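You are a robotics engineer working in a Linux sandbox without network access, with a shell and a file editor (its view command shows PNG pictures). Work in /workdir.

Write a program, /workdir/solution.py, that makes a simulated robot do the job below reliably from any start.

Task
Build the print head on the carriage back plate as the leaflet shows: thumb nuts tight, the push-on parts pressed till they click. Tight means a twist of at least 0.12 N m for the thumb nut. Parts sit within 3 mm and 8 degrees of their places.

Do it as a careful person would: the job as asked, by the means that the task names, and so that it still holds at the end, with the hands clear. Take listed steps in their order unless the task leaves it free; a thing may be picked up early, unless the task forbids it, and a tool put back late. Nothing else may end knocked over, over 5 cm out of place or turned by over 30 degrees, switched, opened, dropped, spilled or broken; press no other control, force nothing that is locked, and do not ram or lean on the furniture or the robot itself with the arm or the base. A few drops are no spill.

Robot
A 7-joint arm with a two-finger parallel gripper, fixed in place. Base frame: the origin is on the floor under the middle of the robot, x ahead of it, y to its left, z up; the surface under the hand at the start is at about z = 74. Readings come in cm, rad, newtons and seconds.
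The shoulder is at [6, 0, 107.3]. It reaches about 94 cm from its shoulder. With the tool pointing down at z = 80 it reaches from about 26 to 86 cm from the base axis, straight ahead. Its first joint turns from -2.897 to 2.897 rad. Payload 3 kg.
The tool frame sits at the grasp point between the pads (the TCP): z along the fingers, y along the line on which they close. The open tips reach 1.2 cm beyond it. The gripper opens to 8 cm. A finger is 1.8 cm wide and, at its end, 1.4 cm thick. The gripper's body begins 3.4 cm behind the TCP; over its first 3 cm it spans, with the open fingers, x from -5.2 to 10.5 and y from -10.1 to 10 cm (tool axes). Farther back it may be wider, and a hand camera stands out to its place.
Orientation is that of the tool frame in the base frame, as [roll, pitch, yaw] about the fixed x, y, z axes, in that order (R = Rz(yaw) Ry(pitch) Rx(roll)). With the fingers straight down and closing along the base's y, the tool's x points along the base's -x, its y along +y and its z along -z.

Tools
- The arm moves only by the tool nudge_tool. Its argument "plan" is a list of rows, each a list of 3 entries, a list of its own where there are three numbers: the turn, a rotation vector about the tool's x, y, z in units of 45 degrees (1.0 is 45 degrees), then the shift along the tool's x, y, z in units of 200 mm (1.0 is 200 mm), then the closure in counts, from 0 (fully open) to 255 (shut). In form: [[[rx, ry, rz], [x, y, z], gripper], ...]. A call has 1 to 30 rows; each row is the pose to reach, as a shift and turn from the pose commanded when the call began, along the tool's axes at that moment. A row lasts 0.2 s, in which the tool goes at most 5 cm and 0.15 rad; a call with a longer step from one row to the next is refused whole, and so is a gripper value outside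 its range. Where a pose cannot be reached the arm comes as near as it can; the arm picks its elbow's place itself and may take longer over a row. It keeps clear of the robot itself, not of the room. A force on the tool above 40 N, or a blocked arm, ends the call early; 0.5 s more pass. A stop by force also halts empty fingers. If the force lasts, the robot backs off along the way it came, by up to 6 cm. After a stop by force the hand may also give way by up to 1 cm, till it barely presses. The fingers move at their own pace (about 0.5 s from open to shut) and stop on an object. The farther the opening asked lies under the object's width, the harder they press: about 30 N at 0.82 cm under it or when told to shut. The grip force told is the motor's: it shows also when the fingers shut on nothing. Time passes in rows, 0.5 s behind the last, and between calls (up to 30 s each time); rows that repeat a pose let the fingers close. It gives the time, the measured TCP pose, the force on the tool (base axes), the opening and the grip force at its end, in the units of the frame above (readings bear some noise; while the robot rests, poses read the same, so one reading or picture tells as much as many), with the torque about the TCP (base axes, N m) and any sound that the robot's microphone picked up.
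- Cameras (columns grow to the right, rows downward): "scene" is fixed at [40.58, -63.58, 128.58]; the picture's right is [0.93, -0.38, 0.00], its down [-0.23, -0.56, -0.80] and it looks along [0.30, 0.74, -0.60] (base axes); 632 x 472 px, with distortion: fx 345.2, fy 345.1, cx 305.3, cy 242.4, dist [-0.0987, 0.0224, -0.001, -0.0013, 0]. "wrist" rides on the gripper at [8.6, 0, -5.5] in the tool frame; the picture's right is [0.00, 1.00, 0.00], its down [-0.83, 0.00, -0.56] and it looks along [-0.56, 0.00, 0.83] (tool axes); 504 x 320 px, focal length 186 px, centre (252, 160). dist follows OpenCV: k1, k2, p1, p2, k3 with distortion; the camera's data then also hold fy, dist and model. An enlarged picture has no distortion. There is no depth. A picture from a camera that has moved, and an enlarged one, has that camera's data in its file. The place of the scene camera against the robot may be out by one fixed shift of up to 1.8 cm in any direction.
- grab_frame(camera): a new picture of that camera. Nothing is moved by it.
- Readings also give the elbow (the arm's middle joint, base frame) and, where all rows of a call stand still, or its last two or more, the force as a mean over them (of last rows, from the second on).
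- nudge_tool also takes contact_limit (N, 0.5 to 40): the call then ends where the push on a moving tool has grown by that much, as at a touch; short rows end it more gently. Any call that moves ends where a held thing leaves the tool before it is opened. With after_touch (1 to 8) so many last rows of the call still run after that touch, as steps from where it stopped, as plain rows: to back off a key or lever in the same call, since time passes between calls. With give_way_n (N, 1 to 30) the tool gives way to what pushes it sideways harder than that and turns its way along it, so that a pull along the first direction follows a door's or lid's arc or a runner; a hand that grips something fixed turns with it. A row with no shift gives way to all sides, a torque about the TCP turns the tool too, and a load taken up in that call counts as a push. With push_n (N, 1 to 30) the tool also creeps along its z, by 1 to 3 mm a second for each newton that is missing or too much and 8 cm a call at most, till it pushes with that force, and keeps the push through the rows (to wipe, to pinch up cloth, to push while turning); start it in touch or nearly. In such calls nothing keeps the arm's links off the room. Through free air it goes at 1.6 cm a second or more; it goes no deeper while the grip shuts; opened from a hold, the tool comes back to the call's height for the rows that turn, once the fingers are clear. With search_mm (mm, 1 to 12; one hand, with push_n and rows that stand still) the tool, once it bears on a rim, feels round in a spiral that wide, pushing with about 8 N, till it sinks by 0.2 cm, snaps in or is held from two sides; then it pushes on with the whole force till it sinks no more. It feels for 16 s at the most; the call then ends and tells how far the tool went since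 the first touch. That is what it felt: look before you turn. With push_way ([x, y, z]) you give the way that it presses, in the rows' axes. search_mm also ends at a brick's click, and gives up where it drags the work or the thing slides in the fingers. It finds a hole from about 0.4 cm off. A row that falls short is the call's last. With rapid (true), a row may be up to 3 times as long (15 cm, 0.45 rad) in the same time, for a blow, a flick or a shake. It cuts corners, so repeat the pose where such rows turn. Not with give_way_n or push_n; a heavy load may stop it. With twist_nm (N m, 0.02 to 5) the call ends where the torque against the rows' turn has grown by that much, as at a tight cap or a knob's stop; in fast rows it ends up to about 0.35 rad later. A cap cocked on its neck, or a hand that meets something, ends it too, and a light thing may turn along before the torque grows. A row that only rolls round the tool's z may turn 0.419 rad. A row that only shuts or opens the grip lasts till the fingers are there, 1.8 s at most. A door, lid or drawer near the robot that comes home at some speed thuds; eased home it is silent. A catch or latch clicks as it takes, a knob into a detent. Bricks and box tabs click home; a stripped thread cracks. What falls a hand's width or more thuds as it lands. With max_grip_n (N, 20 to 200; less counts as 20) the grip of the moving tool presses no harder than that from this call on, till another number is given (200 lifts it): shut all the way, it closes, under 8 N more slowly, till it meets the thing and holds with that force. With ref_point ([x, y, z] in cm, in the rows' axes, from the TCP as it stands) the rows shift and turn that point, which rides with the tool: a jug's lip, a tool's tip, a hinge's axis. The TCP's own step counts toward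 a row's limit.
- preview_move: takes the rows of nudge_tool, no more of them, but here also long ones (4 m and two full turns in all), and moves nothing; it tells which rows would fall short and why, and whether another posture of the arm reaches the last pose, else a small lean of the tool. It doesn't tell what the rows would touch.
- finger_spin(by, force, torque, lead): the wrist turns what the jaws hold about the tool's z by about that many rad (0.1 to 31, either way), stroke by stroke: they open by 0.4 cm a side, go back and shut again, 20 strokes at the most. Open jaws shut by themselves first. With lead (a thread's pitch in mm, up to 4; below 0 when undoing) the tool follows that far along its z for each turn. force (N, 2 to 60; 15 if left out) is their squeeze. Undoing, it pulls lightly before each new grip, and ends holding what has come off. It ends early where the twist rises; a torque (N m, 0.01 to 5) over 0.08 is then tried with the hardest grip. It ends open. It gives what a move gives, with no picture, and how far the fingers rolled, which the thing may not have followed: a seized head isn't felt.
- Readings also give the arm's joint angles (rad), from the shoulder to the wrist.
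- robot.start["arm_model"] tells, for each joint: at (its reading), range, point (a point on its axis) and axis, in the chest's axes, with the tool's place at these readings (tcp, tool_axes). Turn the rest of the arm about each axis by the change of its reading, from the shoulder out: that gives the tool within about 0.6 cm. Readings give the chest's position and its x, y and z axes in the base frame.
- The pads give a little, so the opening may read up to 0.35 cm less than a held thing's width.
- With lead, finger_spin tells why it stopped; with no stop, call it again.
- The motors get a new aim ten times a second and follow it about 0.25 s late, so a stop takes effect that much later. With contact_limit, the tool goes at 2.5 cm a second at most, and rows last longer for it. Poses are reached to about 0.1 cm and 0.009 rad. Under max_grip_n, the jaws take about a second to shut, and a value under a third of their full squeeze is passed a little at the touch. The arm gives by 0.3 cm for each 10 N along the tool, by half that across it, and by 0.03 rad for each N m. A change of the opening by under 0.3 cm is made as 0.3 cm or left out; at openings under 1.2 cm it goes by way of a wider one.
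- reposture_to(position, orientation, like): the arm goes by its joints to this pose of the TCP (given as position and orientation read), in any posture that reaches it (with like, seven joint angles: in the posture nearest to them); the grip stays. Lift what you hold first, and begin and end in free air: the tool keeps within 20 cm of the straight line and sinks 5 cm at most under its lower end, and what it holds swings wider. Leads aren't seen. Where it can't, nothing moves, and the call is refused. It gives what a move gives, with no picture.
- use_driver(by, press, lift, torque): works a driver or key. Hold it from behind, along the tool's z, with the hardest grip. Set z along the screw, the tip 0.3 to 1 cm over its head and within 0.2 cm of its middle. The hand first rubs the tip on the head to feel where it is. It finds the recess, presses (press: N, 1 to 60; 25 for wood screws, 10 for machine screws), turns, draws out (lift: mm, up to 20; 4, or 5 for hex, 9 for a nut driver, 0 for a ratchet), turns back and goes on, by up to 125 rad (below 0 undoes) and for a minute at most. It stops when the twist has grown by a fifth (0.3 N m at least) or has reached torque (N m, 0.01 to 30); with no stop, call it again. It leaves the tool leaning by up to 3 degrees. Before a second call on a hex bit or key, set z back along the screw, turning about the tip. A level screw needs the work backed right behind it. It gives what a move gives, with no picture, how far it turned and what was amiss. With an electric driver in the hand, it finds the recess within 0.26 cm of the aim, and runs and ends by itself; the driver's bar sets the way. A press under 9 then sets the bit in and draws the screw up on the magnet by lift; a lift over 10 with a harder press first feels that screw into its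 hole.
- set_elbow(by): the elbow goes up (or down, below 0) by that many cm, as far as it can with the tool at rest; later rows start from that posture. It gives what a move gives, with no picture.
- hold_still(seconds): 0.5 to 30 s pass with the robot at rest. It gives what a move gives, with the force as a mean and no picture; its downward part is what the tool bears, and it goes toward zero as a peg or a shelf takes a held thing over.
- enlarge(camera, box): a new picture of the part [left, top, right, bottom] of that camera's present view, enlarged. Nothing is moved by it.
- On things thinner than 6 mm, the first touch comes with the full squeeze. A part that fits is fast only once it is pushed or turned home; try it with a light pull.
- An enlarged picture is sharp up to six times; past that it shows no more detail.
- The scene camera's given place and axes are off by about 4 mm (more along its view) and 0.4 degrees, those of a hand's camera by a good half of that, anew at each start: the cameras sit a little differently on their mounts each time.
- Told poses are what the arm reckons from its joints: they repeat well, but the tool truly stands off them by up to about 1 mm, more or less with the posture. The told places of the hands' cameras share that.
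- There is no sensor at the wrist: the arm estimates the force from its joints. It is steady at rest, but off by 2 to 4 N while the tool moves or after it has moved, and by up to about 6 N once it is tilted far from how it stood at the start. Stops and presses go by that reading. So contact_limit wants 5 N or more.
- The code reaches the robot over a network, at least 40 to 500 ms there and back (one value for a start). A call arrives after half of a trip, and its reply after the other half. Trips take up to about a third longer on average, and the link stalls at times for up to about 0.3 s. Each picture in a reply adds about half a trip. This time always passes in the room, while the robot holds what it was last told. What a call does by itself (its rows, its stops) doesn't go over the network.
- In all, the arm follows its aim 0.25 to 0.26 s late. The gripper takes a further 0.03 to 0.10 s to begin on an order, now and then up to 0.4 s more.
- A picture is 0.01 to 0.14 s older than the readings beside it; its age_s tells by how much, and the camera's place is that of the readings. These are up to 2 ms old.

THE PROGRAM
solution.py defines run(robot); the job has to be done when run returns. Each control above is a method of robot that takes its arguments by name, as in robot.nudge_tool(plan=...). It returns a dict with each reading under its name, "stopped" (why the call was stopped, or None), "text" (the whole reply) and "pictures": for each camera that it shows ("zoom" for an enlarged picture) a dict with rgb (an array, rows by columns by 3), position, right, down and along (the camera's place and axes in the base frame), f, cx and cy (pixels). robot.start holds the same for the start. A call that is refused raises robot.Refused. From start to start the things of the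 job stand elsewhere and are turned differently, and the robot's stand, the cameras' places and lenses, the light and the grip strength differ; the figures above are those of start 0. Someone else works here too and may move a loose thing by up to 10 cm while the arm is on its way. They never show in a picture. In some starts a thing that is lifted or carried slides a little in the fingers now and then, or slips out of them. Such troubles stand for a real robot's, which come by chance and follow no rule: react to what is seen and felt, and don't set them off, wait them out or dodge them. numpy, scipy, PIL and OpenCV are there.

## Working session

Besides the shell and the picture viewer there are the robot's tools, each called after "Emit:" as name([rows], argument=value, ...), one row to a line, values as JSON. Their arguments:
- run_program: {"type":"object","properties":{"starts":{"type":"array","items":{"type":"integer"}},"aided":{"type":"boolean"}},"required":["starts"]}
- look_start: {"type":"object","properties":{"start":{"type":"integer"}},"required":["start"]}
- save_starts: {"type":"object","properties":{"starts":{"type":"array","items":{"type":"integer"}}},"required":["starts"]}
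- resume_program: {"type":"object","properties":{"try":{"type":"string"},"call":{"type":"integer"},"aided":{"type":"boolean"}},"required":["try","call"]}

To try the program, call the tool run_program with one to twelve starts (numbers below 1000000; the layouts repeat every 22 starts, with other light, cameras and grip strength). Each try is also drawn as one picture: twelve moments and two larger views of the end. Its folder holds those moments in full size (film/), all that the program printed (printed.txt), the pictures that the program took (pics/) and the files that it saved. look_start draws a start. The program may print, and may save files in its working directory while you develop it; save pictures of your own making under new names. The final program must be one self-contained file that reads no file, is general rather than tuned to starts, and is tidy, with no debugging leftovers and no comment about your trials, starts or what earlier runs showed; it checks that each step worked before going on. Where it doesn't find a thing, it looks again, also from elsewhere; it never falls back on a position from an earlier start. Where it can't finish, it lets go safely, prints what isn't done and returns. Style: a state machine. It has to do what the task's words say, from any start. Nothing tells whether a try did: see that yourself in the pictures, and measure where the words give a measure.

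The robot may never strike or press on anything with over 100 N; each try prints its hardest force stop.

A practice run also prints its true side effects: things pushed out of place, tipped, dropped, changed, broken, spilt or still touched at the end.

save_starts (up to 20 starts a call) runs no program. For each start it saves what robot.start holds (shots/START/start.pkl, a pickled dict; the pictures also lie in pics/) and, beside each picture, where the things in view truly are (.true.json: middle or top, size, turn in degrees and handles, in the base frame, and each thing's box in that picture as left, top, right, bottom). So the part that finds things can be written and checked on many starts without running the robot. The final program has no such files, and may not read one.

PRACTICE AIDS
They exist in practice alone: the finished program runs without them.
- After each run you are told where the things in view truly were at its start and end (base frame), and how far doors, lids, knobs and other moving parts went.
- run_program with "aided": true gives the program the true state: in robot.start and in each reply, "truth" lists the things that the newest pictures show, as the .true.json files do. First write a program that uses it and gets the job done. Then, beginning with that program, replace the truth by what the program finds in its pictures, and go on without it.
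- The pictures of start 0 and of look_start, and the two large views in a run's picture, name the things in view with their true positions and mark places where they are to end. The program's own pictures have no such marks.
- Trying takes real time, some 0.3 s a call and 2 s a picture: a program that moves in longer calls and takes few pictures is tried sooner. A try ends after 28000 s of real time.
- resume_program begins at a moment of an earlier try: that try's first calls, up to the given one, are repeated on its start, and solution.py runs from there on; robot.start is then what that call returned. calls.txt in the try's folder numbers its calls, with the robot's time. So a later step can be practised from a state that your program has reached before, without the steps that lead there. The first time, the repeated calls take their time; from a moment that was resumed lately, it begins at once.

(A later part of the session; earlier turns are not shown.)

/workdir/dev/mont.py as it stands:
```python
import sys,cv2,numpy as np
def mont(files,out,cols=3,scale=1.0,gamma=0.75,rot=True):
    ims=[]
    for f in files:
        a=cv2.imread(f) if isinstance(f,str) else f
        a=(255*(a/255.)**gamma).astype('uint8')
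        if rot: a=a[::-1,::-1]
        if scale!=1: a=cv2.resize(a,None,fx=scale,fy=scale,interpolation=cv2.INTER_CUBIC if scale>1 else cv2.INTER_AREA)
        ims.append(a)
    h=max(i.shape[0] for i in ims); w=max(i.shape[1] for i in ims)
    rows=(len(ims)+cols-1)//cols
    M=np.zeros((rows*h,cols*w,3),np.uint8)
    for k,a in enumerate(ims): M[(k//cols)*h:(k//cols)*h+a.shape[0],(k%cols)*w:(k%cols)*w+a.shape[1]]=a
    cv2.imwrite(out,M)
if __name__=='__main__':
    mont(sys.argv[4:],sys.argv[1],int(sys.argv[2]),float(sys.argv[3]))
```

```bash
cd /workdir && cat src/g_plan.py
```

```text
# ----------------------------------------------------------------------------------------------
# What stands on the bench, and where the hand has room
# ----------------------------------------------------------------------------------------------

CELL = 0.2
CELLS = 640
TALLEST_PART = 4.6
WALL = 5.2
LEAFLET_SLOPE = 1.45
MARGINS = (0.0, 0.2, 0.4, 0.6, 1.0, 1.4)


class Bench:
    """The things on the bench, and a map of heights in which all that is neither wood nor a part is furniture."""

    def __init__(self, frame):
        self.holder, self.back = Thing(HOLDER, frame), Thing(BACK, frame)
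        self.mounted = [self.back]
        self.loose = []
        self.failed = []  # poses of the tool at which a part could not be taken or set down
        self.corner = frame[:2, 3] - CELL * CELLS / 2
        flat = self.corner + CELL * np.dstack(np.mgrid[:CELLS, :CELLS][::-1])
        self.grid = np.dstack([flat, np.full((CELLS, CELLS), TABLE)])
        self.slant = np.full((CELLS, CELLS), np.inf)
        self.free = np.zeros((CELLS, CELLS), bool)
        self.furniture = np.zeros((CELLS, CELLS), np.float32)

    @property
    def things(self):
        return [self.holder, *self.mounted, *self.loose]

    @property
    def sure_things(self):
        return [thing for thing in self.things if thing.sure]

    def failures_near(self, tool, distance, angle):
        spreads = np.repeat((distance, angle), 3)
        return sum(norm(twist_between(failed, tool) / spreads) < 1 for failed in self.failed)

    def seat_of(self, step):
        return self.back.frame @ shift(*step.seat)

    def follow(self, thing, frame):
        """Shifts and turns the print head in its holder so that one of its parts lies under the frame."""
        change = level_change(thing.frame, frame)
        for part in self.mounted:
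            part.frame = change @ part.frame

    def add(self, thing):
        """Lists a loose part in place of any that were thought to be where it is, unless they were seen better."""
        rivals = [other for other in self.loose if other.overlaps(thing)]
        if thing.merit == math.inf or all(other.merit < thing.merit for other in rivals):
            self.loose = [other for other in self.loose if other not in rivals] + [thing]

    def has_room_for(self, thing):
        """Whether a part can be where it seems to be: not in the bench, the holder, a loose part or one of its kind."""
        x, y, _ = apply(inverse(self.holder.frame), thing.middle)
        in_holder = abs(x) < 8.8 and abs(y - 0.5) < 5.2 and not thing.perched
        in_other = any(
            other.overlaps(thing)
            for other in self.sure_things
            if other.kind is thing.kind or (other in self.loose and other.kind is not PLATE)
        )
        return thing.corners[:, 2].min() > TABLE - 0.4 and not in_holder and not in_other

    def may_hold(self, point):
        """Whether a part could lie with its middle at the point, which is neither in the air nor deep in furniture."""
        row, column = self.cells(point)
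        near = self.heights()[max(row - 10, 0) : row + 11, max(column - 10, 0) : column + 11]
        return near.min() < WALL + 5 * self.free[row, column] and point[2] - TABLE < near.max() + 3

    def cells(self, points):
        indices = np.clip((points[..., :2] - self.corner) / CELL + 0.5, 0, CELLS - 1).astype(int)
        return indices[..., 1], indices[..., 0]

    def record(self, picture):
        """Takes note of where the bench is free; of all pictures, the one from most nearly above counts."""
        explained = bare_wood(picture)
        for thing in self.things:
            explained |= grown(silhouette(picture, thing), 8)
        pixels = picture.project(self.grid)
        slant = np.linalg.norm(self.grid[..., :2] - picture.camera[:2, 3], axis=2)
        better = picture.inside(pixels) & (slant < self.slant + 0.5)
        self.slant[better] = slant[better]
        self.free[better] = sample(explained.astype(np.float32), pixels)[better] > 0.9
        for thing in self.things:
            self.free |= self._draw(np.zeros((CELLS, CELLS), np.float32), thing) > 0
        self._raise_furniture()

    def _raise_furniture(self):
        """Furniture is taken to rise from its foot like a hill, and large pieces to start with a wall."""
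        seen = np.isfinite(self.slant)
        labels, _ = ndimage.label(ndimage.binary_opening(self.free & seen, disc(2)))
        floor = np.isin(labels, np.nonzero(np.bincount(labels.ravel())[1:] * CELL**2 > 300)[0] + 1)
        blocked = ndimage.binary_opening(~floor & seen, disc(1)).astype(np.uint8)
        large = np.zeros_like(blocked)
        for contour in cv2.findContours(blocked, cv2.RETR_EXTERNAL, cv2.CHAIN_APPROX_SIMPLE)[0]:
            hull = cv2.convexHull(contour)
            if cv2.contourArea(contour) * CELL**2 > 25:
                cv2.fillPoly(large, [hull if cv2.contourArea(hull) * CELL**2 < 400 else contour], 1)
        large = large[tuple(ndimage.distance_transform_edt(~seen, return_distances=False, return_indices=True))] | large
        large = cv2.morphologyEx(large, cv2.MORPH_CLOSE, disc(1.6 / CELL))
        depth, leaflets = ndimage.distance_transform_edt(blocked | large) * CELL, self._leaflet_depth(large)
        others = np.maximum((depth > 0) * (0.8 + 1.5 * depth), large * WALL)
        self.furniture = np.where(leaflets > 0, LEAFLET_SLOPE * leaflets, others).clip(max=28).astype(np.float32)

    def _leaflet_depth(self, large):
        """The leaflets stand well behind the holder and lean back: how far each of their cells is from their foot."""
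        square = cv2.getRotationMatrix2D((CELLS / 2, CELLS / 2), math.degrees(yaw_of(self.holder.frame)), 1)
        behind = cv2.warpAffine(large, square, large.shape, flags=cv2.INTER_NEAREST) > 0
        behind[: CELLS // 2 + round(19 / CELL)] = False
        depth = (np.cumsum(behind, axis=0) * CELL).astype(np.float32)
        return cv2.warpAffine(depth, square, large.shape, flags=cv2.WARP_INVERSE_MAP) * large

    def _draw(self, heights, thing):
        for corners, _, _ in thing.kind.shape.solids:
            corners = apply(thing.frame, corners)
            hull = cv2.convexHull(np.round((corners[:, :2] - self.corner) / CELL * 16).astype(np.int32))
            left, top, width, height = cv2.boundingRect(np.clip(hull // 16, 0, CELLS - 1))
            window = heights[top : top + height + 1, left : left + width + 1]
            solid = np.zeros(window.shape, np.float32)
            cv2.fillConvexPoly(solid, hull - 16 * np.int32([left, top]), corners[:, 2].max() - TABLE, shift=4)
            np.maximum(window, solid, out=window)
        return heights

    def heights(self, without=(), added=()):
        heights = self.furniture.copy()
        for thing in (*self.things, *added):
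            if thing not in without:
                self._draw(heights, thing)
        return heights


class Room:
    """The room that the bench leaves, if some things are taken away and others are added."""

    def __init__(self, bench, without=(), added=()):
        self.bench = bench
        heights = bench.heights(without, added)
        self.layers = [TABLE + cv2.dilate(heights, disc(margin / CELL)) for margin in MARGINS]

    def around(self, points, below=0.0):
        """The widest margin that the points keep sideways; below zero, how deep they would strike something."""
        cells = self.bench.cells(points)
        depths = [(layer[cells] + below - points[:, 2]).max() for layer in self.layers]
        return max((margin for margin, depth in zip(MARGINS, depths) if depth <= 0), default=-depths[0])

    def for_hand(self, tool, opening):
        points, below = hand_points(round(opening, 1))
        return self.around(apply(tool, points), below)

    def sight(self, tool, point):
        """Whether the camera has a free view of the point."""
        return self.around(np.linspace(point, apply(tool, (8.6, 0, -5.5)), 30)[3:]) >= 0.2

    def travel_height(self, start, end, opening, load=None):
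        """The height of the tool at which it and the points that it carries pass over everything on the way."""
        points, below = hand_points(round(opening, 1))
        if load is not None:
            points, below = np.vstack([points, load]), np.concatenate([below, np.zeros(len(load))])
        least = TALLEST_PART if norm(end[:2, 3] - start[:2, 3]) > 3 else 0
        needs = []
        for tool in [start, *path(start, end, 1.2, 0.1)]:
            placed = apply(tool, points)
            ground = np.maximum(self.layers[4][self.bench.cells(placed)], TABLE + least)
            needs.append(tool[2, 3] + (ground + below - placed[:, 2]).max())
        return max(needs) + 0.8


# ----------------------------------------------------------------------------------------------
# Choosing how to take a part and where to bring it
# ----------------------------------------------------------------------------------------------

SPARE_OPENING = 0.9
HOVER = 4.0
DRAG = 7.0
DRAG_OPENING = 1.0
LEANS = np.radians((0, 8, -8, 16, -16, 22, -22, 28, -28, -36))
FAR_LEANS = np.radians((22, 28, -22, -28, -36, -42))
SKEWS = np.radians((-50, -40, -30, -20, -10, 10, 20, 30, 40, 50))
LIFTS = (0.4, 0.7, 1.0)
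RIGHTING_LEAN = math.radians(-50)
HEADINGS = np.arange(24) * FULL_TURN / 24


@dataclass
class Grasp:
    grip: Grip
    heading: float
    lean: float
    skew: float  # the angle by which the closing fingers turn the part
    tool: np.ndarray
    room: float = 0.0
    merit: float = 0.0

    @property
    def opening(self):
        return self.grip.width / math.cos(self.skew) + 2.8 * abs(math.tan(self.skew)) + SPARE_OPENING


def hand_over(point, heading, lean):
    """The pose of the tool above the point at which the fingertips are on its level."""
    return tool_pose(point + Z * (1.2 * math.cos(lean) + 0.9 * abs(math.sin(lean))), heading, lean)


def tips_on(thing, grip, lean):
    """Where the fingertips take a part that lies level."""
    tips = apply(thing.frame, grip.point)
    if thing.upright:
        return tips
    low, high = thing.corners[:, 2].min(), thing.corners[:, 2].max()
    middle = thing.kind.middle.copy()
    if lean == RIGHTING_LEAN:
        middle[2] = max(middle[2], thing.kind.top - 0.5)
    return np.append((tips if grip.axis[2] else apply(thing.frame, middle))[:2], max(low + 0.15, high - 1.7))


def headings_for(thing, grip):
    """The headings of the hand at which the fingers close along the grip's axis, on a part that lies level."""
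    if not thing.kind.period and abs(thing.frame[2, 2]) > 0.5:
        return HEADINGS
    axis = thing.frame[:3, :3] @ grip.axis if thing.kind.period else np.cross(thing.frame[:3, 2], Z)
    return [math.atan2(axis[1], axis[0]) + side * math.pi / 2 for side in SIDES] if abs(axis[2]) < 0.5 else []


def rated(grasp, middle, up, room, lift):
    """Gives the grasp its room and its merit; the hand comes down to it against the direction up."""
    tool = grasp.tool
    failures = room.bench.failures_near(tool, 1, 0.33)
    ways = (0, 1.5, HOVER) if up[2] < 0.99 else (0,)
    margins = (room.for_hand(shift(*way * up) @ tool, grasp.opening) for way in ways)
    grasp.room = min(margins) if failures < 2 else -math.inf
    effort = 0.6 * math.acos(min(-tool[2, 2], 1)) + abs(grasp.skew) + 0.5 * lift + 0.06 * abs(wrist_roll(tool))
    grasp.merit = min(grasp.room, 1.0) + 0.3 * room.sight(tool, middle) - effort - 0.5 * failures
    return grasp


def grasps(thing, room, leans, skews=(0,), lifts=(0,), longest=LONGEST_STRETCH):
    """All ways within reach to take the thing, the best first; lifts make the fingers take it higher up."""
    tilt, up = thing.tilt, thing.up
    level = Thing(thing.kind, inverse(tilt) @ thing.frame)
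    top = apply(level.frame, thing.kind.painted)[:, 2].max()
    found = []
    for grip in (grip for grip in thing.kind.grips if grip.fallen or level.upright):
        for heading, lean, skew, lift in product(headings_for(level, grip), leans, skews, lifts):
            tips = tips_on(level, grip, lean) + Z * lift
            grasp = Grasp(grip, heading + skew, lean, skew, tilt @ hand_over(tips, heading + skew, lean))
            if abs(skew) > grip.skew or grasp.opening > FULL_OPENING or (lift and tips[2] > top - 0.35):
                continue
            if in_reach(grasp.tool, longest) and in_reach(shift(*HOVER * up) @ grasp.tool, longest):
                found.append(rated(grasp, thing.middle, up, room, lift))
    return sorted(found, key=lambda grasp: -grasp.merit)


def best_seating(kind, seat, hold, width, room):
    """(merit, turn of the part on its seat) for a part that has the pose hold in the tool's frame."""
    options = []
    for angle in np.arange(0, FULL_TURN - 0.01, kind.period or FULL_TURN / 24):
        tool = seat @ turn(Z, angle) @ inverse(hold)
        if in_reach(tool):
            margin = room.for_hand(tool, width + 0.5)
            view = room.sight(tool, seat[:3, 3] + Z)
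            options.append((min(margin, 0.6) + 0.3 * view - 0.1 * abs(wrist_roll(tool)), angle))
    return max(options, default=None)


@dataclass
class Plan:
    thing: Thing
    grasp: Grasp
    to_seat: bool  # if not, the part is set down where it can be taken better
    turn_up: bool = False
    drag: np.ndarray = None  # if given, the part is not gripped but dragged so far

    def __post_init__(self):
        self.hold = inverse(nudged(self.grasp.tool, np.append(np.zeros(5), -self.grasp.skew))) @ self.thing.frame


def mounting_plan(thing, seat, room):
    """A plan that takes an upright part straight to its seat."""
    for grasp in grasps(thing, room, LEANS[:1]) if thing.upright else ():
        plan = Plan(thing, grasp, to_seat=True)
        suits = grasp.grip.mounts and grasp.room >= 0.2
        if suits and best_seating(thing.kind, seat, plan.hold, grasp.grip.width, room):
            return plan
    return None


def righting_plan(thing, room):
    """A plan that takes a fallen part with a steep lean, so that the hand can turn it up, or at least half way."""
    spout = thing.kind.spout
    for grasp in grasps(thing, room, [RIGHTING_LEAN]):
        comes_up = direction(grasp.heading) @ thing.frame[:3, :3]
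        half_way = thing.frame[2, 2] < -0.7 if spout is None else comes_up @ spout > 0.7
        if grasp.room >= 0.2 and (comes_up[2] > 0.7 or half_way):
            return Plan(thing, grasp, to_seat=False, turn_up=True)
    return None


def shifting_plan(thing, room, least_room=0.2):
    """A plan that takes the part in whichever way there is."""
    for skews, lifts in (((0,), (0,)), ((0,), LIFTS), (SKEWS, (0,)), (SKEWS[4:6], LIFTS)):
        for grasp in grasps(thing, room, LEANS, skews, lifts):
            if grasp.room >= least_room:
                return Plan(thing, grasp, to_seat=False)
    return None


def straining_plan(thing, room):
    """A plan that takes a far part with the arm all but straight."""
    found = grasps(thing, room, FAR_LEANS, (0, *SKEWS), (0, *LIFTS), FULL_STRETCH)
    return next((Plan(thing, grasp, to_seat=False) for grasp in found if grasp.room >= 0.2), None)


def useful_plan(thing, seat, room):
    return mounting_plan(thing, seat, room) if thing.upright else righting_plan(thing, room)


def clearing_plan(thing, bench):
    """A plan that takes away a loose neighbour which keeps the hand from the part."""
    others = sorted((other for other in bench.loose if other is not thing), key=thing.distance_to)
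    near = [other for other in others[:6] if thing.distance_to(other) < 17]
    if shifting_plan(thing, Room(bench, [thing, *near])):
        for group in (group for count in (1, 2, 3) for group in combinations(near, count)):
            if shifting_plan(thing, Room(bench, [thing, *group])):
                plan = best_of(shifting_plan(other, Room(bench, [other])) for other in group)
                if plan:
                    return plan
    return None


def dragging_plan(thing, bench):
    """A plan that sets the fingertips behind the part and drags it to where it can be taken."""
    room, crowded = Room(bench, [thing]), Room(bench)
    outline = apply(thing.frame, thing.kind.shape.points) + 0.1 * Z
    plans = []
    for heading, side in product(HEADINGS, SIDES):
        way = side * direction(heading)
        if min(room.around(outline + distance * way) for distance in np.arange(1, DRAG + 1)) < 0.2:
            continue
        rear = thing.middle - way * ((thing.middle - thing.corners) @ way).max()
        for lean, gap in product(LEANS, (1.3, 1.8, 2.3)):
            tool = hand_over((*(rear - gap * way)[:2], TABLE + 0.4), heading, lean)
            poses = [shift(*distance * way) @ tool for distance in np.linspace(0, gap + DRAG, 5)]
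            if all(map(in_reach, poses)) and crowded.for_hand(tool, DRAG_OPENING) >= 0.2:
                margin = min(room.for_hand(one, DRAG_OPENING) for one in poses)
                if margin >= 0.2:
                    grasp = Grasp(Grip(X, DRAG_OPENING - SPARE_OPENING, ()), heading, lean, 0, tool, margin)
                    grasp.merit = min(margin, 1.0) - 0.6 * abs(lean) - 0.3 * norm(thing.middle[:2] - tool[:2, 3])
                    plans.append(Plan(thing, grasp, to_seat=False, drag=(gap - 0.9 + DRAG) * way))
                    break
    for plan in sorted(plans, key=lambda plan: -plan.grasp.merit):
        if shifting_plan(Thing(thing.kind, shift(*DRAG * unit(plan.drag)) @ thing.frame), room, 0.6):
            return plan
    return None


def best_of(plans):
    return max(filter(None, plans), key=lambda plan: plan.grasp.merit + plan.to_seat + plan.thing.share, default=None)


def plan_for(things, seat, bench):
    """The most direct plan that brings one of the parts nearer to the seat; with no seat, out into the open."""
    rooms = [(thing, Room(bench, [thing])) for thing in things]
    return (
        (seat is not None and best_of(useful_plan(thing, seat, room) for thing, room in rooms))
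        or best_of(shifting_plan(thing, room) for thing, room in rooms)
        or best_of(clearing_plan(thing, bench) for thing in things)
        or best_of(straining_plan(thing, room) for thing, room in rooms)
        or best_of(dragging_plan(thing, bench) for thing in things if not thing.perched)
        or best_of(shifting_plan(thing, room, -0.3) for thing, room in rooms)
    )


def hemmed_in(bench, steps):
    """The loose parts that the hand would no longer get at when their turn comes."""
    found = []
    for thing in bench.loose:
        last = max(index for index, step in enumerate(steps) if step.kind is thing.kind)
        built = [Thing(step.kind, bench.seat_of(step)) for step in steps[:last]]
        if not shifting_plan(thing, Room(bench, bench.loose, built), 0.4):
            found.append(thing)
    return found


def free_spots(bench, near):
    """Spots in easy reach with much room round them, the best first."""
    room = ndimage.distance_transform_edt((bench.heights() == 0) & np.isfinite(bench.slant))[::10, ::10].ravel() * CELL
    spots = bench.grid[::10, ::10].reshape(-1, 3)
    radii = np.linalg.norm(spots[:, :2] - SHOULDER[:2], axis=1)
    distances = sum(np.linalg.norm(spots - place, axis=1) for place in (near, bench.holder.middle))
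    merits = np.minimum(room, 9) - 0.3 * np.maximum(np.abs(radii - 52) - 8, 0) - 0.04 * distances
    return spots[np.argsort(-merits)[:12]]


def gaps_below(tool, hold, plan):
    """How far the held part and the hand are above the bench."""
    points, below = hand_points(round(plan.grasp.opening, 1))
    part = apply(tool @ hold, plan.thing.kind.shape.corners)[:, 2].min()
    return np.array([part, (apply(tool, points)[:, 2] - below).min() - 0.1]) - TABLE


def setting_down(plan, hold, seat, bench):
    """The tool's pose at which the held part rests on a free spot, from where it can be taken further."""
    kind, room = plan.thing.kind, Room(bench)

    def mishap(lean):
        part, hand = gaps_below(tool_pose(TABLE * Z, 0, lean), hold, plan)
        return plan.grasp.lean + math.pi / 2 - lean + 0.35 * max(part - hand, 0)

    lean = min(plan.grasp.lean + np.radians(np.arange(50, 91)), key=mishap) if plan.turn_up else plan.grasp.lean
    fallback = None
    for spot in free_spots(bench, plan.thing.middle):
        for heading in polar(spot)[1] + np.radians(sorted(range(-105, 196, 15), key=abs)):
            tool = tool_pose(spot, heading, lean)
            tool[2, 3] -= gaps_below(tool, hold, plan).min()
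            clear = room.around(apply(shift(z=0.3) @ tool @ hold, kind.shape.points)) >= 1.0
            reached = in_reach(tool) and not bench.failures_near(tool, 10, 0.5)
            if clear and reached and room.for_hand(tool, plan.grasp.opening) >= 0.6:
                rest = settled(kind, tool @ hold)
                outward = direction(polar(spot)[1])
                if all(useful_plan(Thing(kind, shift(*way * outward) @ rest), seat, room) for way in (0, -2, 2)):
                    return tool
                fallback = tool if fallback is None else fallback
    return fallback


def settled(kind, frame):
    """The pose in which the part comes to rest on the bench if it is let go."""
    level = inverse(Thing(kind, frame).tilt) @ frame
    return shift(z=TABLE - apply(level, kind.shape.corners)[:, 2].min()) @ level
```

```bash
cd /workdir && python3 dev/mont.py /tmp/m230.png 3 1.0 runs/044_start230/n031.jpg runs/044_start230/n032.jpg runs/044_start230/n033.jpg runs/044_start236/n030.jpg runs/044_start236/n031.jpg runs/044_start236/n032.jpg; grep -E "LOST|back off|gone|examine|likely|no room|lies otherwise|survey|drag|nudge" runs/044_start230/log.txt | cut -c1-230 | head -24;  grep -E "LOST|back off|gone|examine|likely|no room|lies otherwise|survey|drag|nudge" runs/044_start236/log.txt | cut -c1-230 | head -14
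```

```text
50 gone clamp [12.95 71.82 74.47] 0.35
53 survey 20 missing [] early []
65 LOST spacer [3.96 63.97 81.34] rel [-4.56 3.52 7.32] from [-6.92 60.84 75.42]  injected drop
72 gone clamp [11.80 71.58 76.24] 0.26
122 LOST spacer [1.82 58.86 81.07] rel [-6.71 -1.59 7.04] from [-3.36 62.12 75.42]  row 14: the held thing left the tool
159 likely spacer [.50 59.10 74.60 1.40 59.10 77.30 1.40 57.90 79.70 15.50 50.70 75.80 11.00 71.40 74.60]
189 examine spacer [.52 59.06 74.60] 0.50 0.99 [.32 59.26 73.88] [.70 -.71 .03] 73.27 #31 #32 #33
237 examine spacer [1.42 59.06 77.30] 0.47 0.77 [1.51 59.18 76.35] [-.05 -.88 .47] 75.60 #34 #35 #36
292 examine spacer [1.42 57.86 79.70] 0.30 0.86 [1.49 58.76 76.69] [-.22 -.89 .40] 75.96 #37 #38 #39
549 likely spacer [.60 59.60 74.90 2.10 58.10 78.50]
599 examine spacer [2.13 58.06 78.50] 0.38 0.82 [1.57 58.90 76.48] [.88 -.06 .47] 75.73 #50 #51 #52
612 examine spacer [.63 59.56 74.90] 0.48 0.99 [.39 60.35 73.95] [-.29 .94 .17] 73.29 #53 #54 #55
625 likely spacer [6.40 82.60 74.90 2.20 59.20 75.20 .70 58.30 74.60 -4.40 82.60 74.30 .70 84.10 77.90]
632 examine spacer [6.35 82.60 74.90] 0.64 0.67 [6.84 83.01 75.41] [-.58 .44 .69] 74.66 #59 #60 #61
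644 likely spacer [16.30 82.00 75.80 21.70 82.30 75.20 21.40 86.20 82.40 19.00 83.80 77.90 21.70 85.00 80.00]
650 examine spacer [16.34 82.01 75.80] 0.77 1.00 [16.89 82.18 75.25] [-.70 .20 .68] 74.50 #66 #67 #68
662 likely spacer [32.70 79.40 75.80 31.20 89.30 84.80 31.50 77.90 78.20 31.80 66.80 78.80 6.90 82.10 75.80]
668 examine spacer [32.69 79.38 75.80] 0.71 0.85 [32.65 78.80 75.55] [-.27 .96 .07] 74.92 #73 #74 #75
675 examine spacer [31.19 89.28 84.80] 0.41 0.00 [30.51 89.75 84.47] [-.53 .17 .83] 83.74 #76 #77 #78
681 examine spacer [31.49 77.88 78.20] 0.58 0.86 [32.40 78.22 76.44] [-.02 .99 .16] 75.77 #79 #80 #81
694 likely spacer [.60 59.60 75.20]
706 examine spacer [.63 59.56 75.20] 0.48 0.94 [.32 60.05 73.90] [-.31 .95 .06] 73.28 #85 #86 #87
718 likely spacer [-17.90 82.50 74.60 1.00 84.60 77.00 3.40 85.80 80.60 2.20 84.30 82.40 3.70 81.60 76.70]
723 examine spacer [-17.94 82.48 74.60] 0.23 0.21 [-17.94 83.01 73.78] [.60 -.17 .78] 73.04 #91 #92 #93
46 survey 20 missing [] early []
82 LOST spacer [70.05 10.51 80.69] rel [5.94 9.54 6.66] from [79.02 7.76 75.42]  injected drop
169 LOST spacer [57.94 22.12 81.36] rel [-5.67 -2.59 7.33] from [77.21 26.82 75.42]  injected drop
256 likely spacer [63.40 24.70 74.30 63.70 22.60 81.20]
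304 examine spacer [63.37 24.66 74.30] 0.74 0.97 [63.13 24.70 73.77] [-.30 .91 .29] 73.07 #30 #31 #32
352 examine spacer [63.67 22.56 81.20] 0.61 0.87 [63.78 22.53 78.92] [.57 -.73 .37] 78.20 #33 #34 #35
581 likely spacer [62.60 20.60 75.80]
592 examine spacer [62.62 20.56 75.80] 0.31 0.50 [63.93 20.90 75.33] [.66 -.61 .43] 74.59 #46 #47 #48
606 likely spacer [63.20 24.30 74.90 82.40 22.20 75.80 63.50 23.10 76.10 82.70 42.90 74.30 81.80 40.80 77.00]
613 examine spacer [82.38 22.18 75.80] 0.67 0.97 [83.30 23.19 75.36] [-.67 .51 .54] 74.61 #52 #53 #54
628 likely spacer [82.30 12.30 76.10 82.90 8.10 74.60 82.30 9.00 76.10 85.60 7.80 75.80 85.60 11.10 83.30]
635 examine spacer [82.30 12.29 76.10] 0.79 0.93 [83.20 12.02 74.23] [.36 .79 .49] 73.48 #59 #60 #61
641 examine spacer [82.90 8.09 74.60] 0.64 0.96 [83.33 8.52 74.05] [-.52 -.71 .47] 73.31 #62 #63 #64
648 examine spacer [82.30 8.99 76.10] 0.78 0.95 [83.31 9.00 74.03] [-.72 .51 .47] 73.29 #65 #66 #67
```

View /tmp/m230.png

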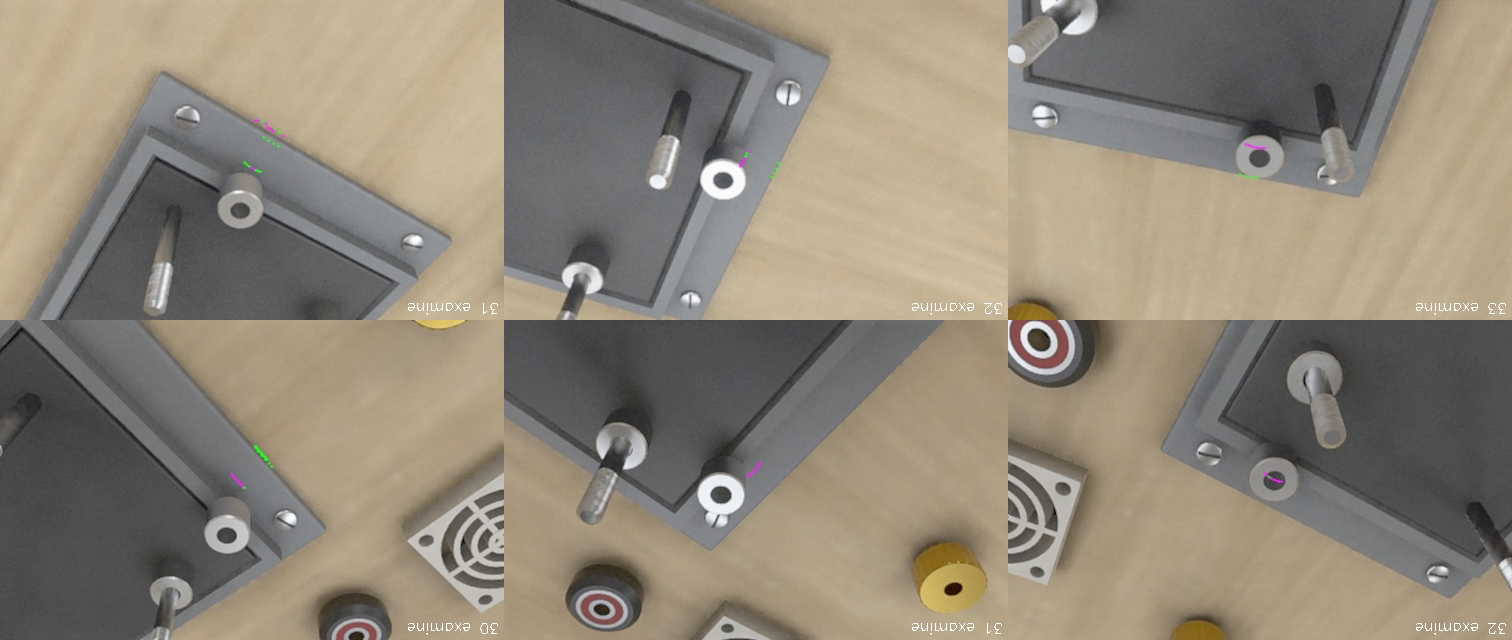

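```bash
cd /workdir && sed -n 1,215p src/c_parts.py; cat dev/t_rel.py | head -40; cat dev/m_note.py
```

```text
# ----------------------------------------------------------------------------------------------
# The parts. Each has its origin in the middle of its underside; all axes agree in the built head.
# ----------------------------------------------------------------------------------------------

TABLE = 74.0
SIDES = (-1, 1)
STUDS = [(-4.6, 3.5), (4.6, 3.5), (-5.6, -2.5), (5.6, -2.5)]
STUD_TOP = 5.02
CLAMP_PINS = [(1.7 * side, 3.3) for side in SIDES]
SHROUD_PINS = [(1.75 * side, 0.5) for side in SIDES]
DUCT_PINS = [(2.7 * side, -3.3) for side in SIDES]
FAN_PINS = [(1.6 * right, 1.6 * ahead) for right in SIDES for ahead in SIDES]


def add_holder(shape):
    shape.spacing = 0.25
    shape.box(span(8.8), span(5.2, 0.5), (0, 0.3), "grey")
    shape.box(span(7.37), span(4.78, 0.5), (0.3, 0.95), "grey", edges=False)
    shape.outline(rectangle(span(7.37), span(4.78, 0.5), 1.0))
    shape.outline(rectangle(span(6.94), span(4.33, 0.5), 1.0))
    shape.spacing = 0.1
    for x, y in STUDS:
        shape.circle(np.array([math.copysign(8.12, x), 0.5 + math.copysign(4, y), 0.44]), 0.34)
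    return shape


def add_studs(shape):
    """The studs of the back plate, which has some play in its holder."""
    for x, y in STUDS:
        shape.spacing = 0.14
        shape.barrel((x, y, 0.95), (x, y, 4.82), 0.245, "steel", rims=(True, False))
        shape.spacing = 0.04
        shape.barrel((x, y, 4.82), (x, y, STUD_TOP), 0.245, "steel", end_radius=0.155, rims=(False, True), sides=False)
    shape.spacing = 0.14
    return shape


def spacer_shape():
    shape = Shape(0.08)
    shape.barrel(Z * 0.04, Z * 0.96, 0.6, "steel", rims=(False, False))
    for shoulder, face in ((0.04, 0), (0.96, 1)):
        shape.barrel(Z * shoulder, Z * face, 0.6, "steel", end_radius=0.561, rims=(False, False), sides=False)
        shape.circle(Z * face, 0.263)
    shape.circle(Z * 1.0, 0.561)
    shape.spacing = 0.16  # its flank mirrors the bench, so these edges are faint
    shape.circle(Z * 0.03, 0.595)
    return shape


def wheel_shape():
    shape = Shape(0.11)
    shape.barrel(Z * 0.215, Z * 0.775, 1.195, "black")
    shape.barrel(Z * 0, Z * 1.004, 0.794, "steel", rims=(False, False), sides=False)
    for shoulder, face in ((0.215, 0), (0.775, 1)):
        shape.barrel(Z * shoulder, Z * face, 1.195, "black", end_radius=0.968, rims=(False, True), sides=False)
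        for radius in (0.264, 0.408, 0.664, 0.794):
            shape.circle(Z * face, radius)
    return shape


def nut_shape():
    shape = Shape(0.09)
    shape.barrel(Z * 0, Z * 0.31, 0.55)
    shape.barrel(Z * 0.33, Z * 1.25, 1.0, "brass", rims=(False, False))
    shape.barrel(Z * 1.25, Z * 1.3, 1.0, "brass", end_radius=0.955, rims=(False, True), sides=False)
    shape.circle(Z * 0.31, 0.98)
    for z in (0, 1.3):
        shape.circle(Z * z, 0.275)
    return shape


def plate_shape():
    top = 1.03
    shape = Shape(0.3)
    shape.box(span(6.8), span(4.9), (0.6, top), "orange")
    shape.spacing = 0.11
    for x, y in STUDS:
        shape.circle(np.array([x, y, top]), 0.29)
        shape.barrel((x, y, 0), (x, y, 0.6), 0.5, rims=(False, False), sides=False)
    for x, y in CLAMP_PINS + SHROUD_PINS:
        shape.pin((x, y, top), 1.2, 0.235, 0.1, 0.25)
    for side in SIDES:
        for foot, tip, taper, height in (
            ((span(0.265, 2.7 * side), span(0.265, -3.3)), (span(0.125, 2.7 * side), span(0.125, -3.3)), 0.3, 0.97),
            (((0.64 * side, 1.06 * side), span(0.25, 3.3)), ((0.78 * side, 1.06 * side), span(0.114, 3.3)), 0.2, 1.72),
        ):
            shape.box(*foot, (top, top + height - taper))
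            shape.prism(rectangle(*foot, top + height - taper), rectangle(*tip, top + height))
    return shape


def hot_end_shape():
    def on_axis(y):
        return np.array([0, y, 1.1])

    shape = Shape(0.14)
    shape.box(span(1.08), (-3.5, -2.27), (0.02, 2.18), "red")
    shape.barrel(on_axis(-4.1), on_axis(-3.5), 0.3, rims=(False, False), sides=False)
    shape.barrel(on_axis(-1.67), on_axis(1.78), 1.07, "steel", rims=(False, False), sides=False)
    for fin in range(11):
        for y in span(0.07, -1.6 + 0.331 * fin):
            shape.circle(on_axis(y), 1.1, Y)
    shape.barrel(on_axis(2.05), on_axis(2.45), 0.8)
    shape.barrel(on_axis(2.45), on_axis(3.05), 0.6, rims=(False, False))
    shape.barrel(on_axis(3.05), on_axis(3.46), 0.8)
    shape.barrel(on_axis(4.15), on_axis(4.26), 0.49, sides=False)
    return shape


def clamp_shape():
    shape = Shape(0.11)
    for side in SIDES:
        shape.box((1.155 * side, 2.24 * side), span(0.47), (0, 2.03), "teal", edges=False)
        shape.circle(X * 1.7 * side, 0.275)
    shape.box(span(2.24), span(0.47), (2.03, 2.58), "teal", edges=False)
    shape.box(span(1.155), span(0.22), (1.75, 2.03), "teal")
    shape.arch(2.24, 1.155, 0.47, 2.03, 2.58)
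    return shape


def duct_shape(side, paint):
    """side tells toward which end of x the spout points."""
    shape = Shape(0.1)
    shape.box(span(0.75), span(1.1), (0, 2.2), paint)
    root = [(0.75 * side, y, z) for y, z, _ in rectangle((-1.1, 0.1), (0.4, 1.8), 0)]
    mouth = [(1.8 * side, y, z) for y, z, _ in rectangle((-0.95, -0.35), (0.8, 1.4), 0)]
    shape.prism(root, mouth, paint)
    return shape


def shroud_shape():
    shape = Shape(0.14)
    for side in SIDES:
        shape.box((1.25 * side, 2.25 * side), span(2), (0, 2.6), "blue", edges=False)
    shape.box(span(2.25), span(2), (2.6, 2.9), "blue", edges=False)
    shape.arch(2.25, 1.25, 2, 2.6, 2.9)
    shape.circle(Z * 2.9, 1.2)
    for x, y in FAN_PINS:
        shape.pin((x, y, 2.9), 1.66, 0.16, 0.07, 0.2)
    return shape


def frame_shape(height, rings, paint):
    """The square frame of the fan or of its guard."""
    shape = Shape(0.14)
    shape.box(span(2), span(2), (0, height), paint)
    shape.barrel(Z * 0, Z * (height + 0.004), rings[0], "steel", rims=(False, False), sides=False)
    for radius in rings:
        shape.circle(Z * height, radius)
    shape.circle(Z * 0, rings[-1])
    for x, y in FAN_PINS:
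        for z in (0, height):
            shape.circle(np.array([x, y, z]), 0.217)
    return shape


@dataclass
class Grip:
    axis: np.ndarray  # the fingers close along it
    width: float
    point: tuple  # where the fingertips are on the upright part
    mounts: bool = True  # whether the fingers have room on the print head with it
    skew: float = 0.2  # how far askew the fingers may meet the part and still turn it square
    fallen: bool = True  # whether it also serves for a part that has fallen over


@dataclass(eq=False)
class Kind:
    name: str
    shape: Shape
    paint: str
    period: float  # the turn about z after which it is the same; 0 if it is round
    grips: tuple = ()
    lies: tuple = ()  # the turns about x and y, in quarters, by which it may lie other than upright
    rolls: int = 1  # how often it is the same in a full turn about y
    spout: np.ndarray = None  # if given, the side that must not come to lie below

    @cached_property
    def middle(self):
        corners = self.shape.corners
        return (corners.min(axis=0) + corners.max(axis=0)) / 2

    @cached_property
    def radius(self):
        return float(np.linalg.norm(self.shape.corners - self.middle, axis=1).max())

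    @cached_property
    def painted(self):
        return np.vstack([corners for corners, _, paint in self.shape.solids if paint == self.paint])

    @cached_property
    def patch(self):
        """The middle of the painted body."""
        return (self.painted.min(axis=0) + self.painted.max(axis=0)) / 2

    @cached_property
    def top(self):
        """The height of the surface on which the part is pressed."""
        return self.painted[:, 2].max()

    def most_upright(self, frame):
        """Of the poses in which the part looks the same, the one with its top most nearly up."""
        rolls = np.arange(self.rolls) * FULL_TURN / self.rolls
        twins = [frame @ pose(self.middle, Y * roll) @ shift(*-self.middle) for roll in rolls]
        return max(twins, key=lambda twin: twin[2, 2])

    @cached_property
    def rests(self):
        """The ways to lie on the level of the origin, upright first."""
        turns = [pose(rotvec=np.array([*quarters, 0]) * math.pi / 2) for quarters in ((0, 0), *self.lies)]
        return [shift(z=-apply(one, self.shape.corners)[:, 2].min()) @ one for one in turns]


import sys,re,pickle,glob
sys.path.insert(0,'/workdir/dev'); from tools import *
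src=open('/workdir/solution.py').read().replace("_LOG=open('log.txt','w')","_LOG=None"); exec(src)
np.set_printoptions(precision=2,suppress=True,linewidth=200)
def pic(run,n):
    d=_load(f'/workdir/runs/{run}/n{n:03d}.pkl'); p=Picture(d,d['tool'],inverse(d['tool'])@d['camera'])
    o=_objects(); p.blockers=[(o[k] if k else finger_shape(d['opening']),f) for k,f in d['blockers']]
    return p,d
def replies(run):
    out=[]
    for blk in open(f'/workdir/runs/{run}/replies.txt').read().split('#')[1:]:
        g=lambda k:eval(re.search(r'^'+k+r': (.*)',blk,re.M).group(1))
        out.append(dict(head=blk.split('\n')[0],t=g('time_s'),p=np.array(g('position')),o=g('orientation'),f=np.array(g('ft_force')),w=g('gripper_width'),text=blk))
    return out
if __name__=='__main__':
  for run in sys.argv[1:]:
    R=replies(run); held=None
    for line in open(f'/workdir/runs/{run}/log.txt'):
        w=line.split()
        if w[1]=='held': held=int(w[-1][1:])
        if w[1]=='CHECK' and w[2] in('spacer','wheel'):
            ph,dh=pic(run,held); pc,dc=pic(run,int(w[-1][1:]))
            hold=inverse(ph.tool)@dh['things'][0][1]
            kind={k.name:k for k in KINDS}[w[2]]
            i=max(i for i,r in enumerate(R) if r['t']<=float(w[0])+.5)
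            dtool=R[i-1]['p']-R[i]['p']; rel=shift(*dtool)@pc.tool
            f=fit_pose([pc],kind.shape,dc['things'][0][1],(1,1,1,.01,.01,.01),(3,2,2))
            start=dc['things'][0][1].copy(); start[2,3]=(rel@hold)[2,3]
            g=fit_pose([pc],kind.shape,start,(1,1,.001,.01,.01,.01),(5,3,2,2))
            print(run,w[2],'hold',hold[:3,3],'free',(inverse(rel)@f.frame)[:3,3]-hold[:3,3],'zfix',(inverse(rel)@g.frame)[:3,3]-hold[:3,3],'head %.2f'%math.atan2(-rel[0,1],rel[1,1]),R[i-1]['f'],R[i-2]['f'],R[i-1]['p']-R[i-2]['p'])
import sys as _sys, pickle as _pk, time as _tm, traceback as _tb, os as _os
SKIP_NUTS=False
RESUME=None
ONLY_SURVEY=False
DROPS=0.0
ON_JIG=0.8
DROP_KINDS=None
HOT_ERR=0.0
STOP_AT=None
_tos=Job.tool_on_seat
Job.tool_on_seat=lambda s:(shift(*HOT_ERR*s.bench.back.frame[:3,1]) if s.step.kind is HOT_END else np.eye(4))@_tos(s)
_DROPPED=set()
_RNG=[]
_TRUTH={}
_N=[0]; _T0=_tm.time(); _JOB=[None]; _CALLS=[0]
def _fmt(v):
    if isinstance(v,(float,np.floating)): return f'{v:.2f}'
    if isinstance(v,(np.ndarray,list,tuple)):
        try: return '['+' '.join((f'{x:.3f}' if len(v)==6 and i>2 else f'{x:.2f}').replace('0.','.') if abs(x)<1 else f'{x:.2f}' for i,x in enumerate(np.ravel(v)))+']'
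        except Exception: return str(v)
    return str(v)
def extra(r):
    std={'stopped','text','time_s','position','orientation','ft_force','wrist_torque','gripper_width','grasp_force','joint angles','elbow','chest position','chest axes','pictures','truth','joints allow a turn about the tool\'s z of','mean force'}
    d={k:v for k,v in r.items() if k not in std and not k.startswith('stopped')}
    return (str(d) if d else '')+' '+(str(r['stopped']).replace('stopped in ','').replace('the force on the tool changed by as much as was asked','touch').split('; the commanded')[0][:90] if r['stopped'] else '')
def nut_truth(r,seat):
    t=[x for x in r.get('truth',[]) if 'nut' in x['name'] and norm(np.subtract(x['centre'],seat[:3,3]))<2]
    return f"yaw {t[0]['yaw']} z {t[0]['centre'][2]}" if t else ''
_LOG=open('log.txt','w')
def note(*a,pictures=()):
    tag=''
    for p,things in pictures:
        im=cv2.resize((255*(p.rgb[...,::-1]/255.)**0.8).astype('uint8'),None,fx=1,fy=1); keep=p.blockers
        for t in things:
            T=inverse(p.camera)@t.frame
            pts,px,n=p.visible_edges(t.kind.shape,T)
            if not len(pts): continue
            off,w=p.nearest_edges(px,n,2)
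            for q,o,ww in zip(px,off,w): cv2.circle(im,tuple(int(round(v*16)) for v in q),10,(0,255,0) if (ww>0 and abs(o)<1.2) else (255,0,255),-1,cv2.LINE_AA,4)
        im=np.ascontiguousarray(im[::-1,::-1]); cv2.putText(im,f'{_N[0]} {a[0]}',(4,16),0,.5,(255,255,255)); cv2.imwrite(f'n{_N[0]:03d}.jpg',im)
        _dump(dict(rgb=p.rgb,f=p.focal,cx=p.centre[0]+.5,cy=p.centre[1]+.5,tool=p.tool,camera=p.camera,things=[(t.kind.name,t.frame) for t in things],opening=_JOB[0].arm.opening,truth=_TRUTH.get(id(p.rgb)),blockers=[(_names().get(id(s)),f) for s,f in keep]),f'n{_N[0]:03d}.pkl')
        tag+=f' #{_N[0]}'; _N[0]+=1
    _LOG.write(f"{_JOB[0].arm.reply['time_s']:.0f} "+' '.join(_fmt(v) for v in a)+tag+'\n'); _LOG.flush()
def _objects():
    o={}
    for k in (*KINDS,HOLDER,BACK):
        o['K'+k.name]=k; o['S'+k.name]=k.shape
        for i,g in enumerate(k.grips): o[f'G{i}{k.name}']=g
    return o
def _names(): return {id(v):k for k,v in _objects().items()}
def _dump(obj,path):
    names=_names()
    class P(_pk.Pickler):
        def persistent_id(s,o): return 'robot' if isinstance(o,_Spy) else names.get(id(o))
    with open(path,'wb') as f: P(f).dump(obj)
def _load(path,robot=None):
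    objs={**_objects(),'robot':robot}
    class U(_pk.Unpickler):
        def persistent_load(s,k): return objs[k]
        def find_class(s,m,n): return globals()[n] if n in('Job','Arm','Eye','Bench','Thing','Step','Plan','Grasp','Picture','Shape','Grip') else super().find_class(m,n)
    return U(open(path,'rb')).load()
def _plain(o):
    if isinstance(o,(Job,Arm,Eye,Bench,Thing,Step,Plan,Grasp)): return o
def checkpoint(job):
    import io,zlib,copyreg
    grid=job.bench.grid; job.bench.grid=None; names=_names()
    class P(_pk.Pickler):
        def persistent_id(s,o): return 'robot' if isinstance(o,_Spy) else ('C'+o.__name__ if o in _CLASSES else None) if isinstance(o,type) else names.get(id(o))
    b=io.BytesIO(); P(b).dump(job); job.bench.grid=grid
    open(f'state{_CALLS[0]}.z','wb').write(zlib.compress(b.getvalue(),1)); _LOG.write(f'-- call {_CALLS[0]} real {_tm.time()-_T0:.0f}\n')
    if ONLY_SURVEY or (STOP_AT and any(s.thing is not None and s.kind.name==STOP_AT for s in job.steps)): raise StopIteration
_CLASSES=(Job,Arm,Eye,Bench,Thing,Step,Plan,Grasp)
def restore(path,robot=None):
    import io,zlib
    objs={**_objects(),'robot':robot,**{'C'+c.__name__:c for c in _CLASSES}}
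    class U(_pk.Unpickler):
        def persistent_load(s,k): return objs[k]
    job=U(io.BytesIO(zlib.decompress(open(path,'rb').read()))).load()
    job.bench.grid=Bench(job.bench.holder.frame).grid
    for k,v in vars(Bench(job.bench.holder.frame)).items(): job.bench.__dict__.setdefault(k,v)
    return job
class _Spy:
    def __init__(s,r): s._r=r; s.start=r.start; s.Refused=r.Refused; s.f=open('replies.txt','w')
    def __getattr__(s,name):
        def call(**k):
            job=_JOB[0]; cut=None
            if DROPS and name=='nudge_tool' and job.hold is not None and 'contact_limit' not in k and len(k['plan'])>2 and _sys._getframe(4).f_code.co_name=='carry' and job.steps.index(job.step) not in _DROPPED:
                if not _RNG: _RNG.append(np.random.default_rng(int(abs(s.start['position'][0])*1000)+int(_tm.time())))
                g=_RNG[0]; _DROPPED.add(job.steps.index(job.step))
                if g.random()<DROPS and (DROP_KINDS is None or job.step.kind.name in DROP_KINDS):
                    rel=[apply(inverse(job.bench.holder.frame)@job.arm.aim,np.array(row[1])*20) for row in k['plan']]
                    on=[i for i,p in enumerate(rel) if abs(p[0])<8.5+job.step.kind.radius*.5 and abs(p[1]-.5)<5+job.step.kind.radius*.5]
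                    cut=int(g.choice(on[:max(1,len(on)-1)])) if on and g.random()<ON_JIG else int(g.integers(len(rel)))
                    rows=(k['plan']+k['plan'][-1:]*2)[:cut+3]; wide=closure_for(job.arm.opening+0.5)
                    _CALLS[0]+=1; s._r.nudge_tool(plan=[[a,b,wide if i>=cut else c] for i,(a,b,c) in enumerate(rows)])
                    k=dict(plan=[[[0,0,0],[0,0,0],255]])
            _CALLS[0]+=1; r=getattr(s._r,name)(**k)
            if name=='enlarge' and 'truth' in r: _TRUTH[id(r['pictures']['zoom']['rgb'])]=r['truth']
            if cut is not None: r=dict(r,stopped='injected drop')
            if name not in('enlarge','grab_frame'): s.f.write(f"#{_CALLS[0]} {name} { {a:(b if a!='plan' else len(b)) for a,b in k.items()} }\n{r['text']}\n"); s.f.flush()
            for line in r['text'].split('\n'):
                if any(w in line for w in('sound','heard','thud','crack','left the')): _LOG.write(f"{r['time_s']:.0f} ! {line}\n")
            return r
        return call
def run(robot):
    spy=_Spy(robot)
    if RESUME:
        js=[(restore(f'/workdir/runs/{r}/state{c}.z',spy),c) for r,c in (RESUME if isinstance(RESUME,list) else [RESUME])]
        j,_CALLS[0]=min(js,key=lambda jc:norm(np.subtract(jc[0].arm.reply['position'],spy.start['position'])))
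        j.__dict__.setdefault('faint',[]); j.__dict__.setdefault('pushes',0)
        for s,n in zip(j.steps,leaflet()): vars(s).update({k:v for k,v in vars(n).items() if k not in('thing','tries','sure')})
    else: j=Job(spy)
    _JOB[0]=j
    try: j.run(j.choose) if RESUME else j.run()
    except StopIteration: pass
    except Exception: print(_tb.format_exc()[-900:])
    finally:
        if j.bench: 
            cv2.imwrite('map.png',cv2.applyColorMap((np.sqrt(j.bench.heights()/30)*255).astype('u1'),cv2.COLORMAP_TURBO)[::-1])
        print('done',sum(s.thing is not None for s in j.steps),'real',round(_tm.time()-_T0),'cpu',round(_tm.process_time()))
```

```bash
cd /workdir && grep -nE "LOST|back off|gone|examine|likely|no room|lies otherwise|survey|drag|nudge|green duct" runs/044_start228/log.txt | cut -c1-210 | tail -50; tail -3 runs/044_start228/printed.txt; du -sh runs; df -h /workdir | tail -1
```

```text
12:42 scan [76.42 -11.53 74.05] [('yellow duct', [72.9, -4.1, 75.1], 0.96), ('green duct', [74.3, -11.0, 75.1], 0.79)] [('shroud', [69.0, -18.0], 0.76)] #8
14:74 survey 20 missing [] early []
97:724 LOST wheel [65.80 13.30 80.36] rel [-1.79 5.31 6.31] from [69.43 17.59 75.35]  injected drop
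278:1370 approach green duct [74.27 -10.99 75.10] seat [.00 .00 1.00] -0.78 0.00 0 1.40
282:1387 LOST green duct [57.19 8.88 81.30] rel [2.66 -3.29 7.25] from [74.79 -11.51 76.00]  injected drop
284:1389 CHECK green duct 0.16 [204.00] [-.09 -.10 .18 .002 .003 -.005] #101
286:1392 CHECK green duct 0.18 [242.00] [.05 .09 .77 -.003 -.001 .021] #103
290:1403 likely green duct [59.50 8.00 79.40]
291:1416 examine green duct [59.51 7.99 79.40] 0.80 0.90 [59.30 8.09 78.86] [.81 -.58 .01] 78.02 #107 #108 #109
297:1434 likely green duct [59.50 8.00 79.40]
298:1447 examine green duct [59.50 7.99 79.40] 0.82 0.88 [59.30 8.08 78.96] [.81 -.58 .00] 78.13 #113 #114 #115
304:1465 likely green duct [59.50 8.30 79.40]
305:1478 examine green duct [59.50 8.28 79.40] 0.66 0.90 [59.33 8.07 78.87] [.81 -.58 .00] 78.04 #119 #120 #121
311:1496 likely green duct [59.50 8.30 79.10]
312:1508 examine green duct [59.53 8.27 79.10] 0.63 0.90 [59.28 8.08 78.91] [.81 -.59 .00] 78.08 #125 #126 #127
318:1527 likely green duct [59.50 8.00 79.70]
319:1540 examine green duct [59.48 7.98 79.70] 0.80 0.87 [59.28 8.08 78.98] [.81 -.00 -.58] 77.77 #131 #132 #133
325:1558 likely green duct [59.50 8.00 79.40]
326:1571 examine green duct [59.48 7.98 79.40] 0.65 0.89 [59.30 8.09 78.91] [.81 .59 -.00] 77.32 #137 #138 #139
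332:1589 likely green duct [59.50 8.00 79.70]
333:1601 examine green duct [59.50 7.99 79.70] 0.80 0.84 [59.29 8.09 78.92] [.81 .00 .59] 77.71 #143 #144 #145
339:1620 likely green duct [59.50 8.00 79.40]
340:1632 examine green duct [59.49 7.99 79.40] 0.83 0.89 [59.30 8.08 78.95] [.81 -.59 .00] 78.12 #149 #150 #151
346:1649 likely green duct [59.50 8.30 79.40]
347:1661 examine green duct [59.50 8.28 79.40] 0.68 0.90 [59.28 8.09 78.91] [.81 -.59 .00] 78.09 #155 #156 #157
Stopping: the green duct could not be fitted
Not fitted: green duct, shroud, fan, guard
done 16 real 7875 cpu 736
14G	runs
/dev/vda        252G   16G   67G  19% /
```

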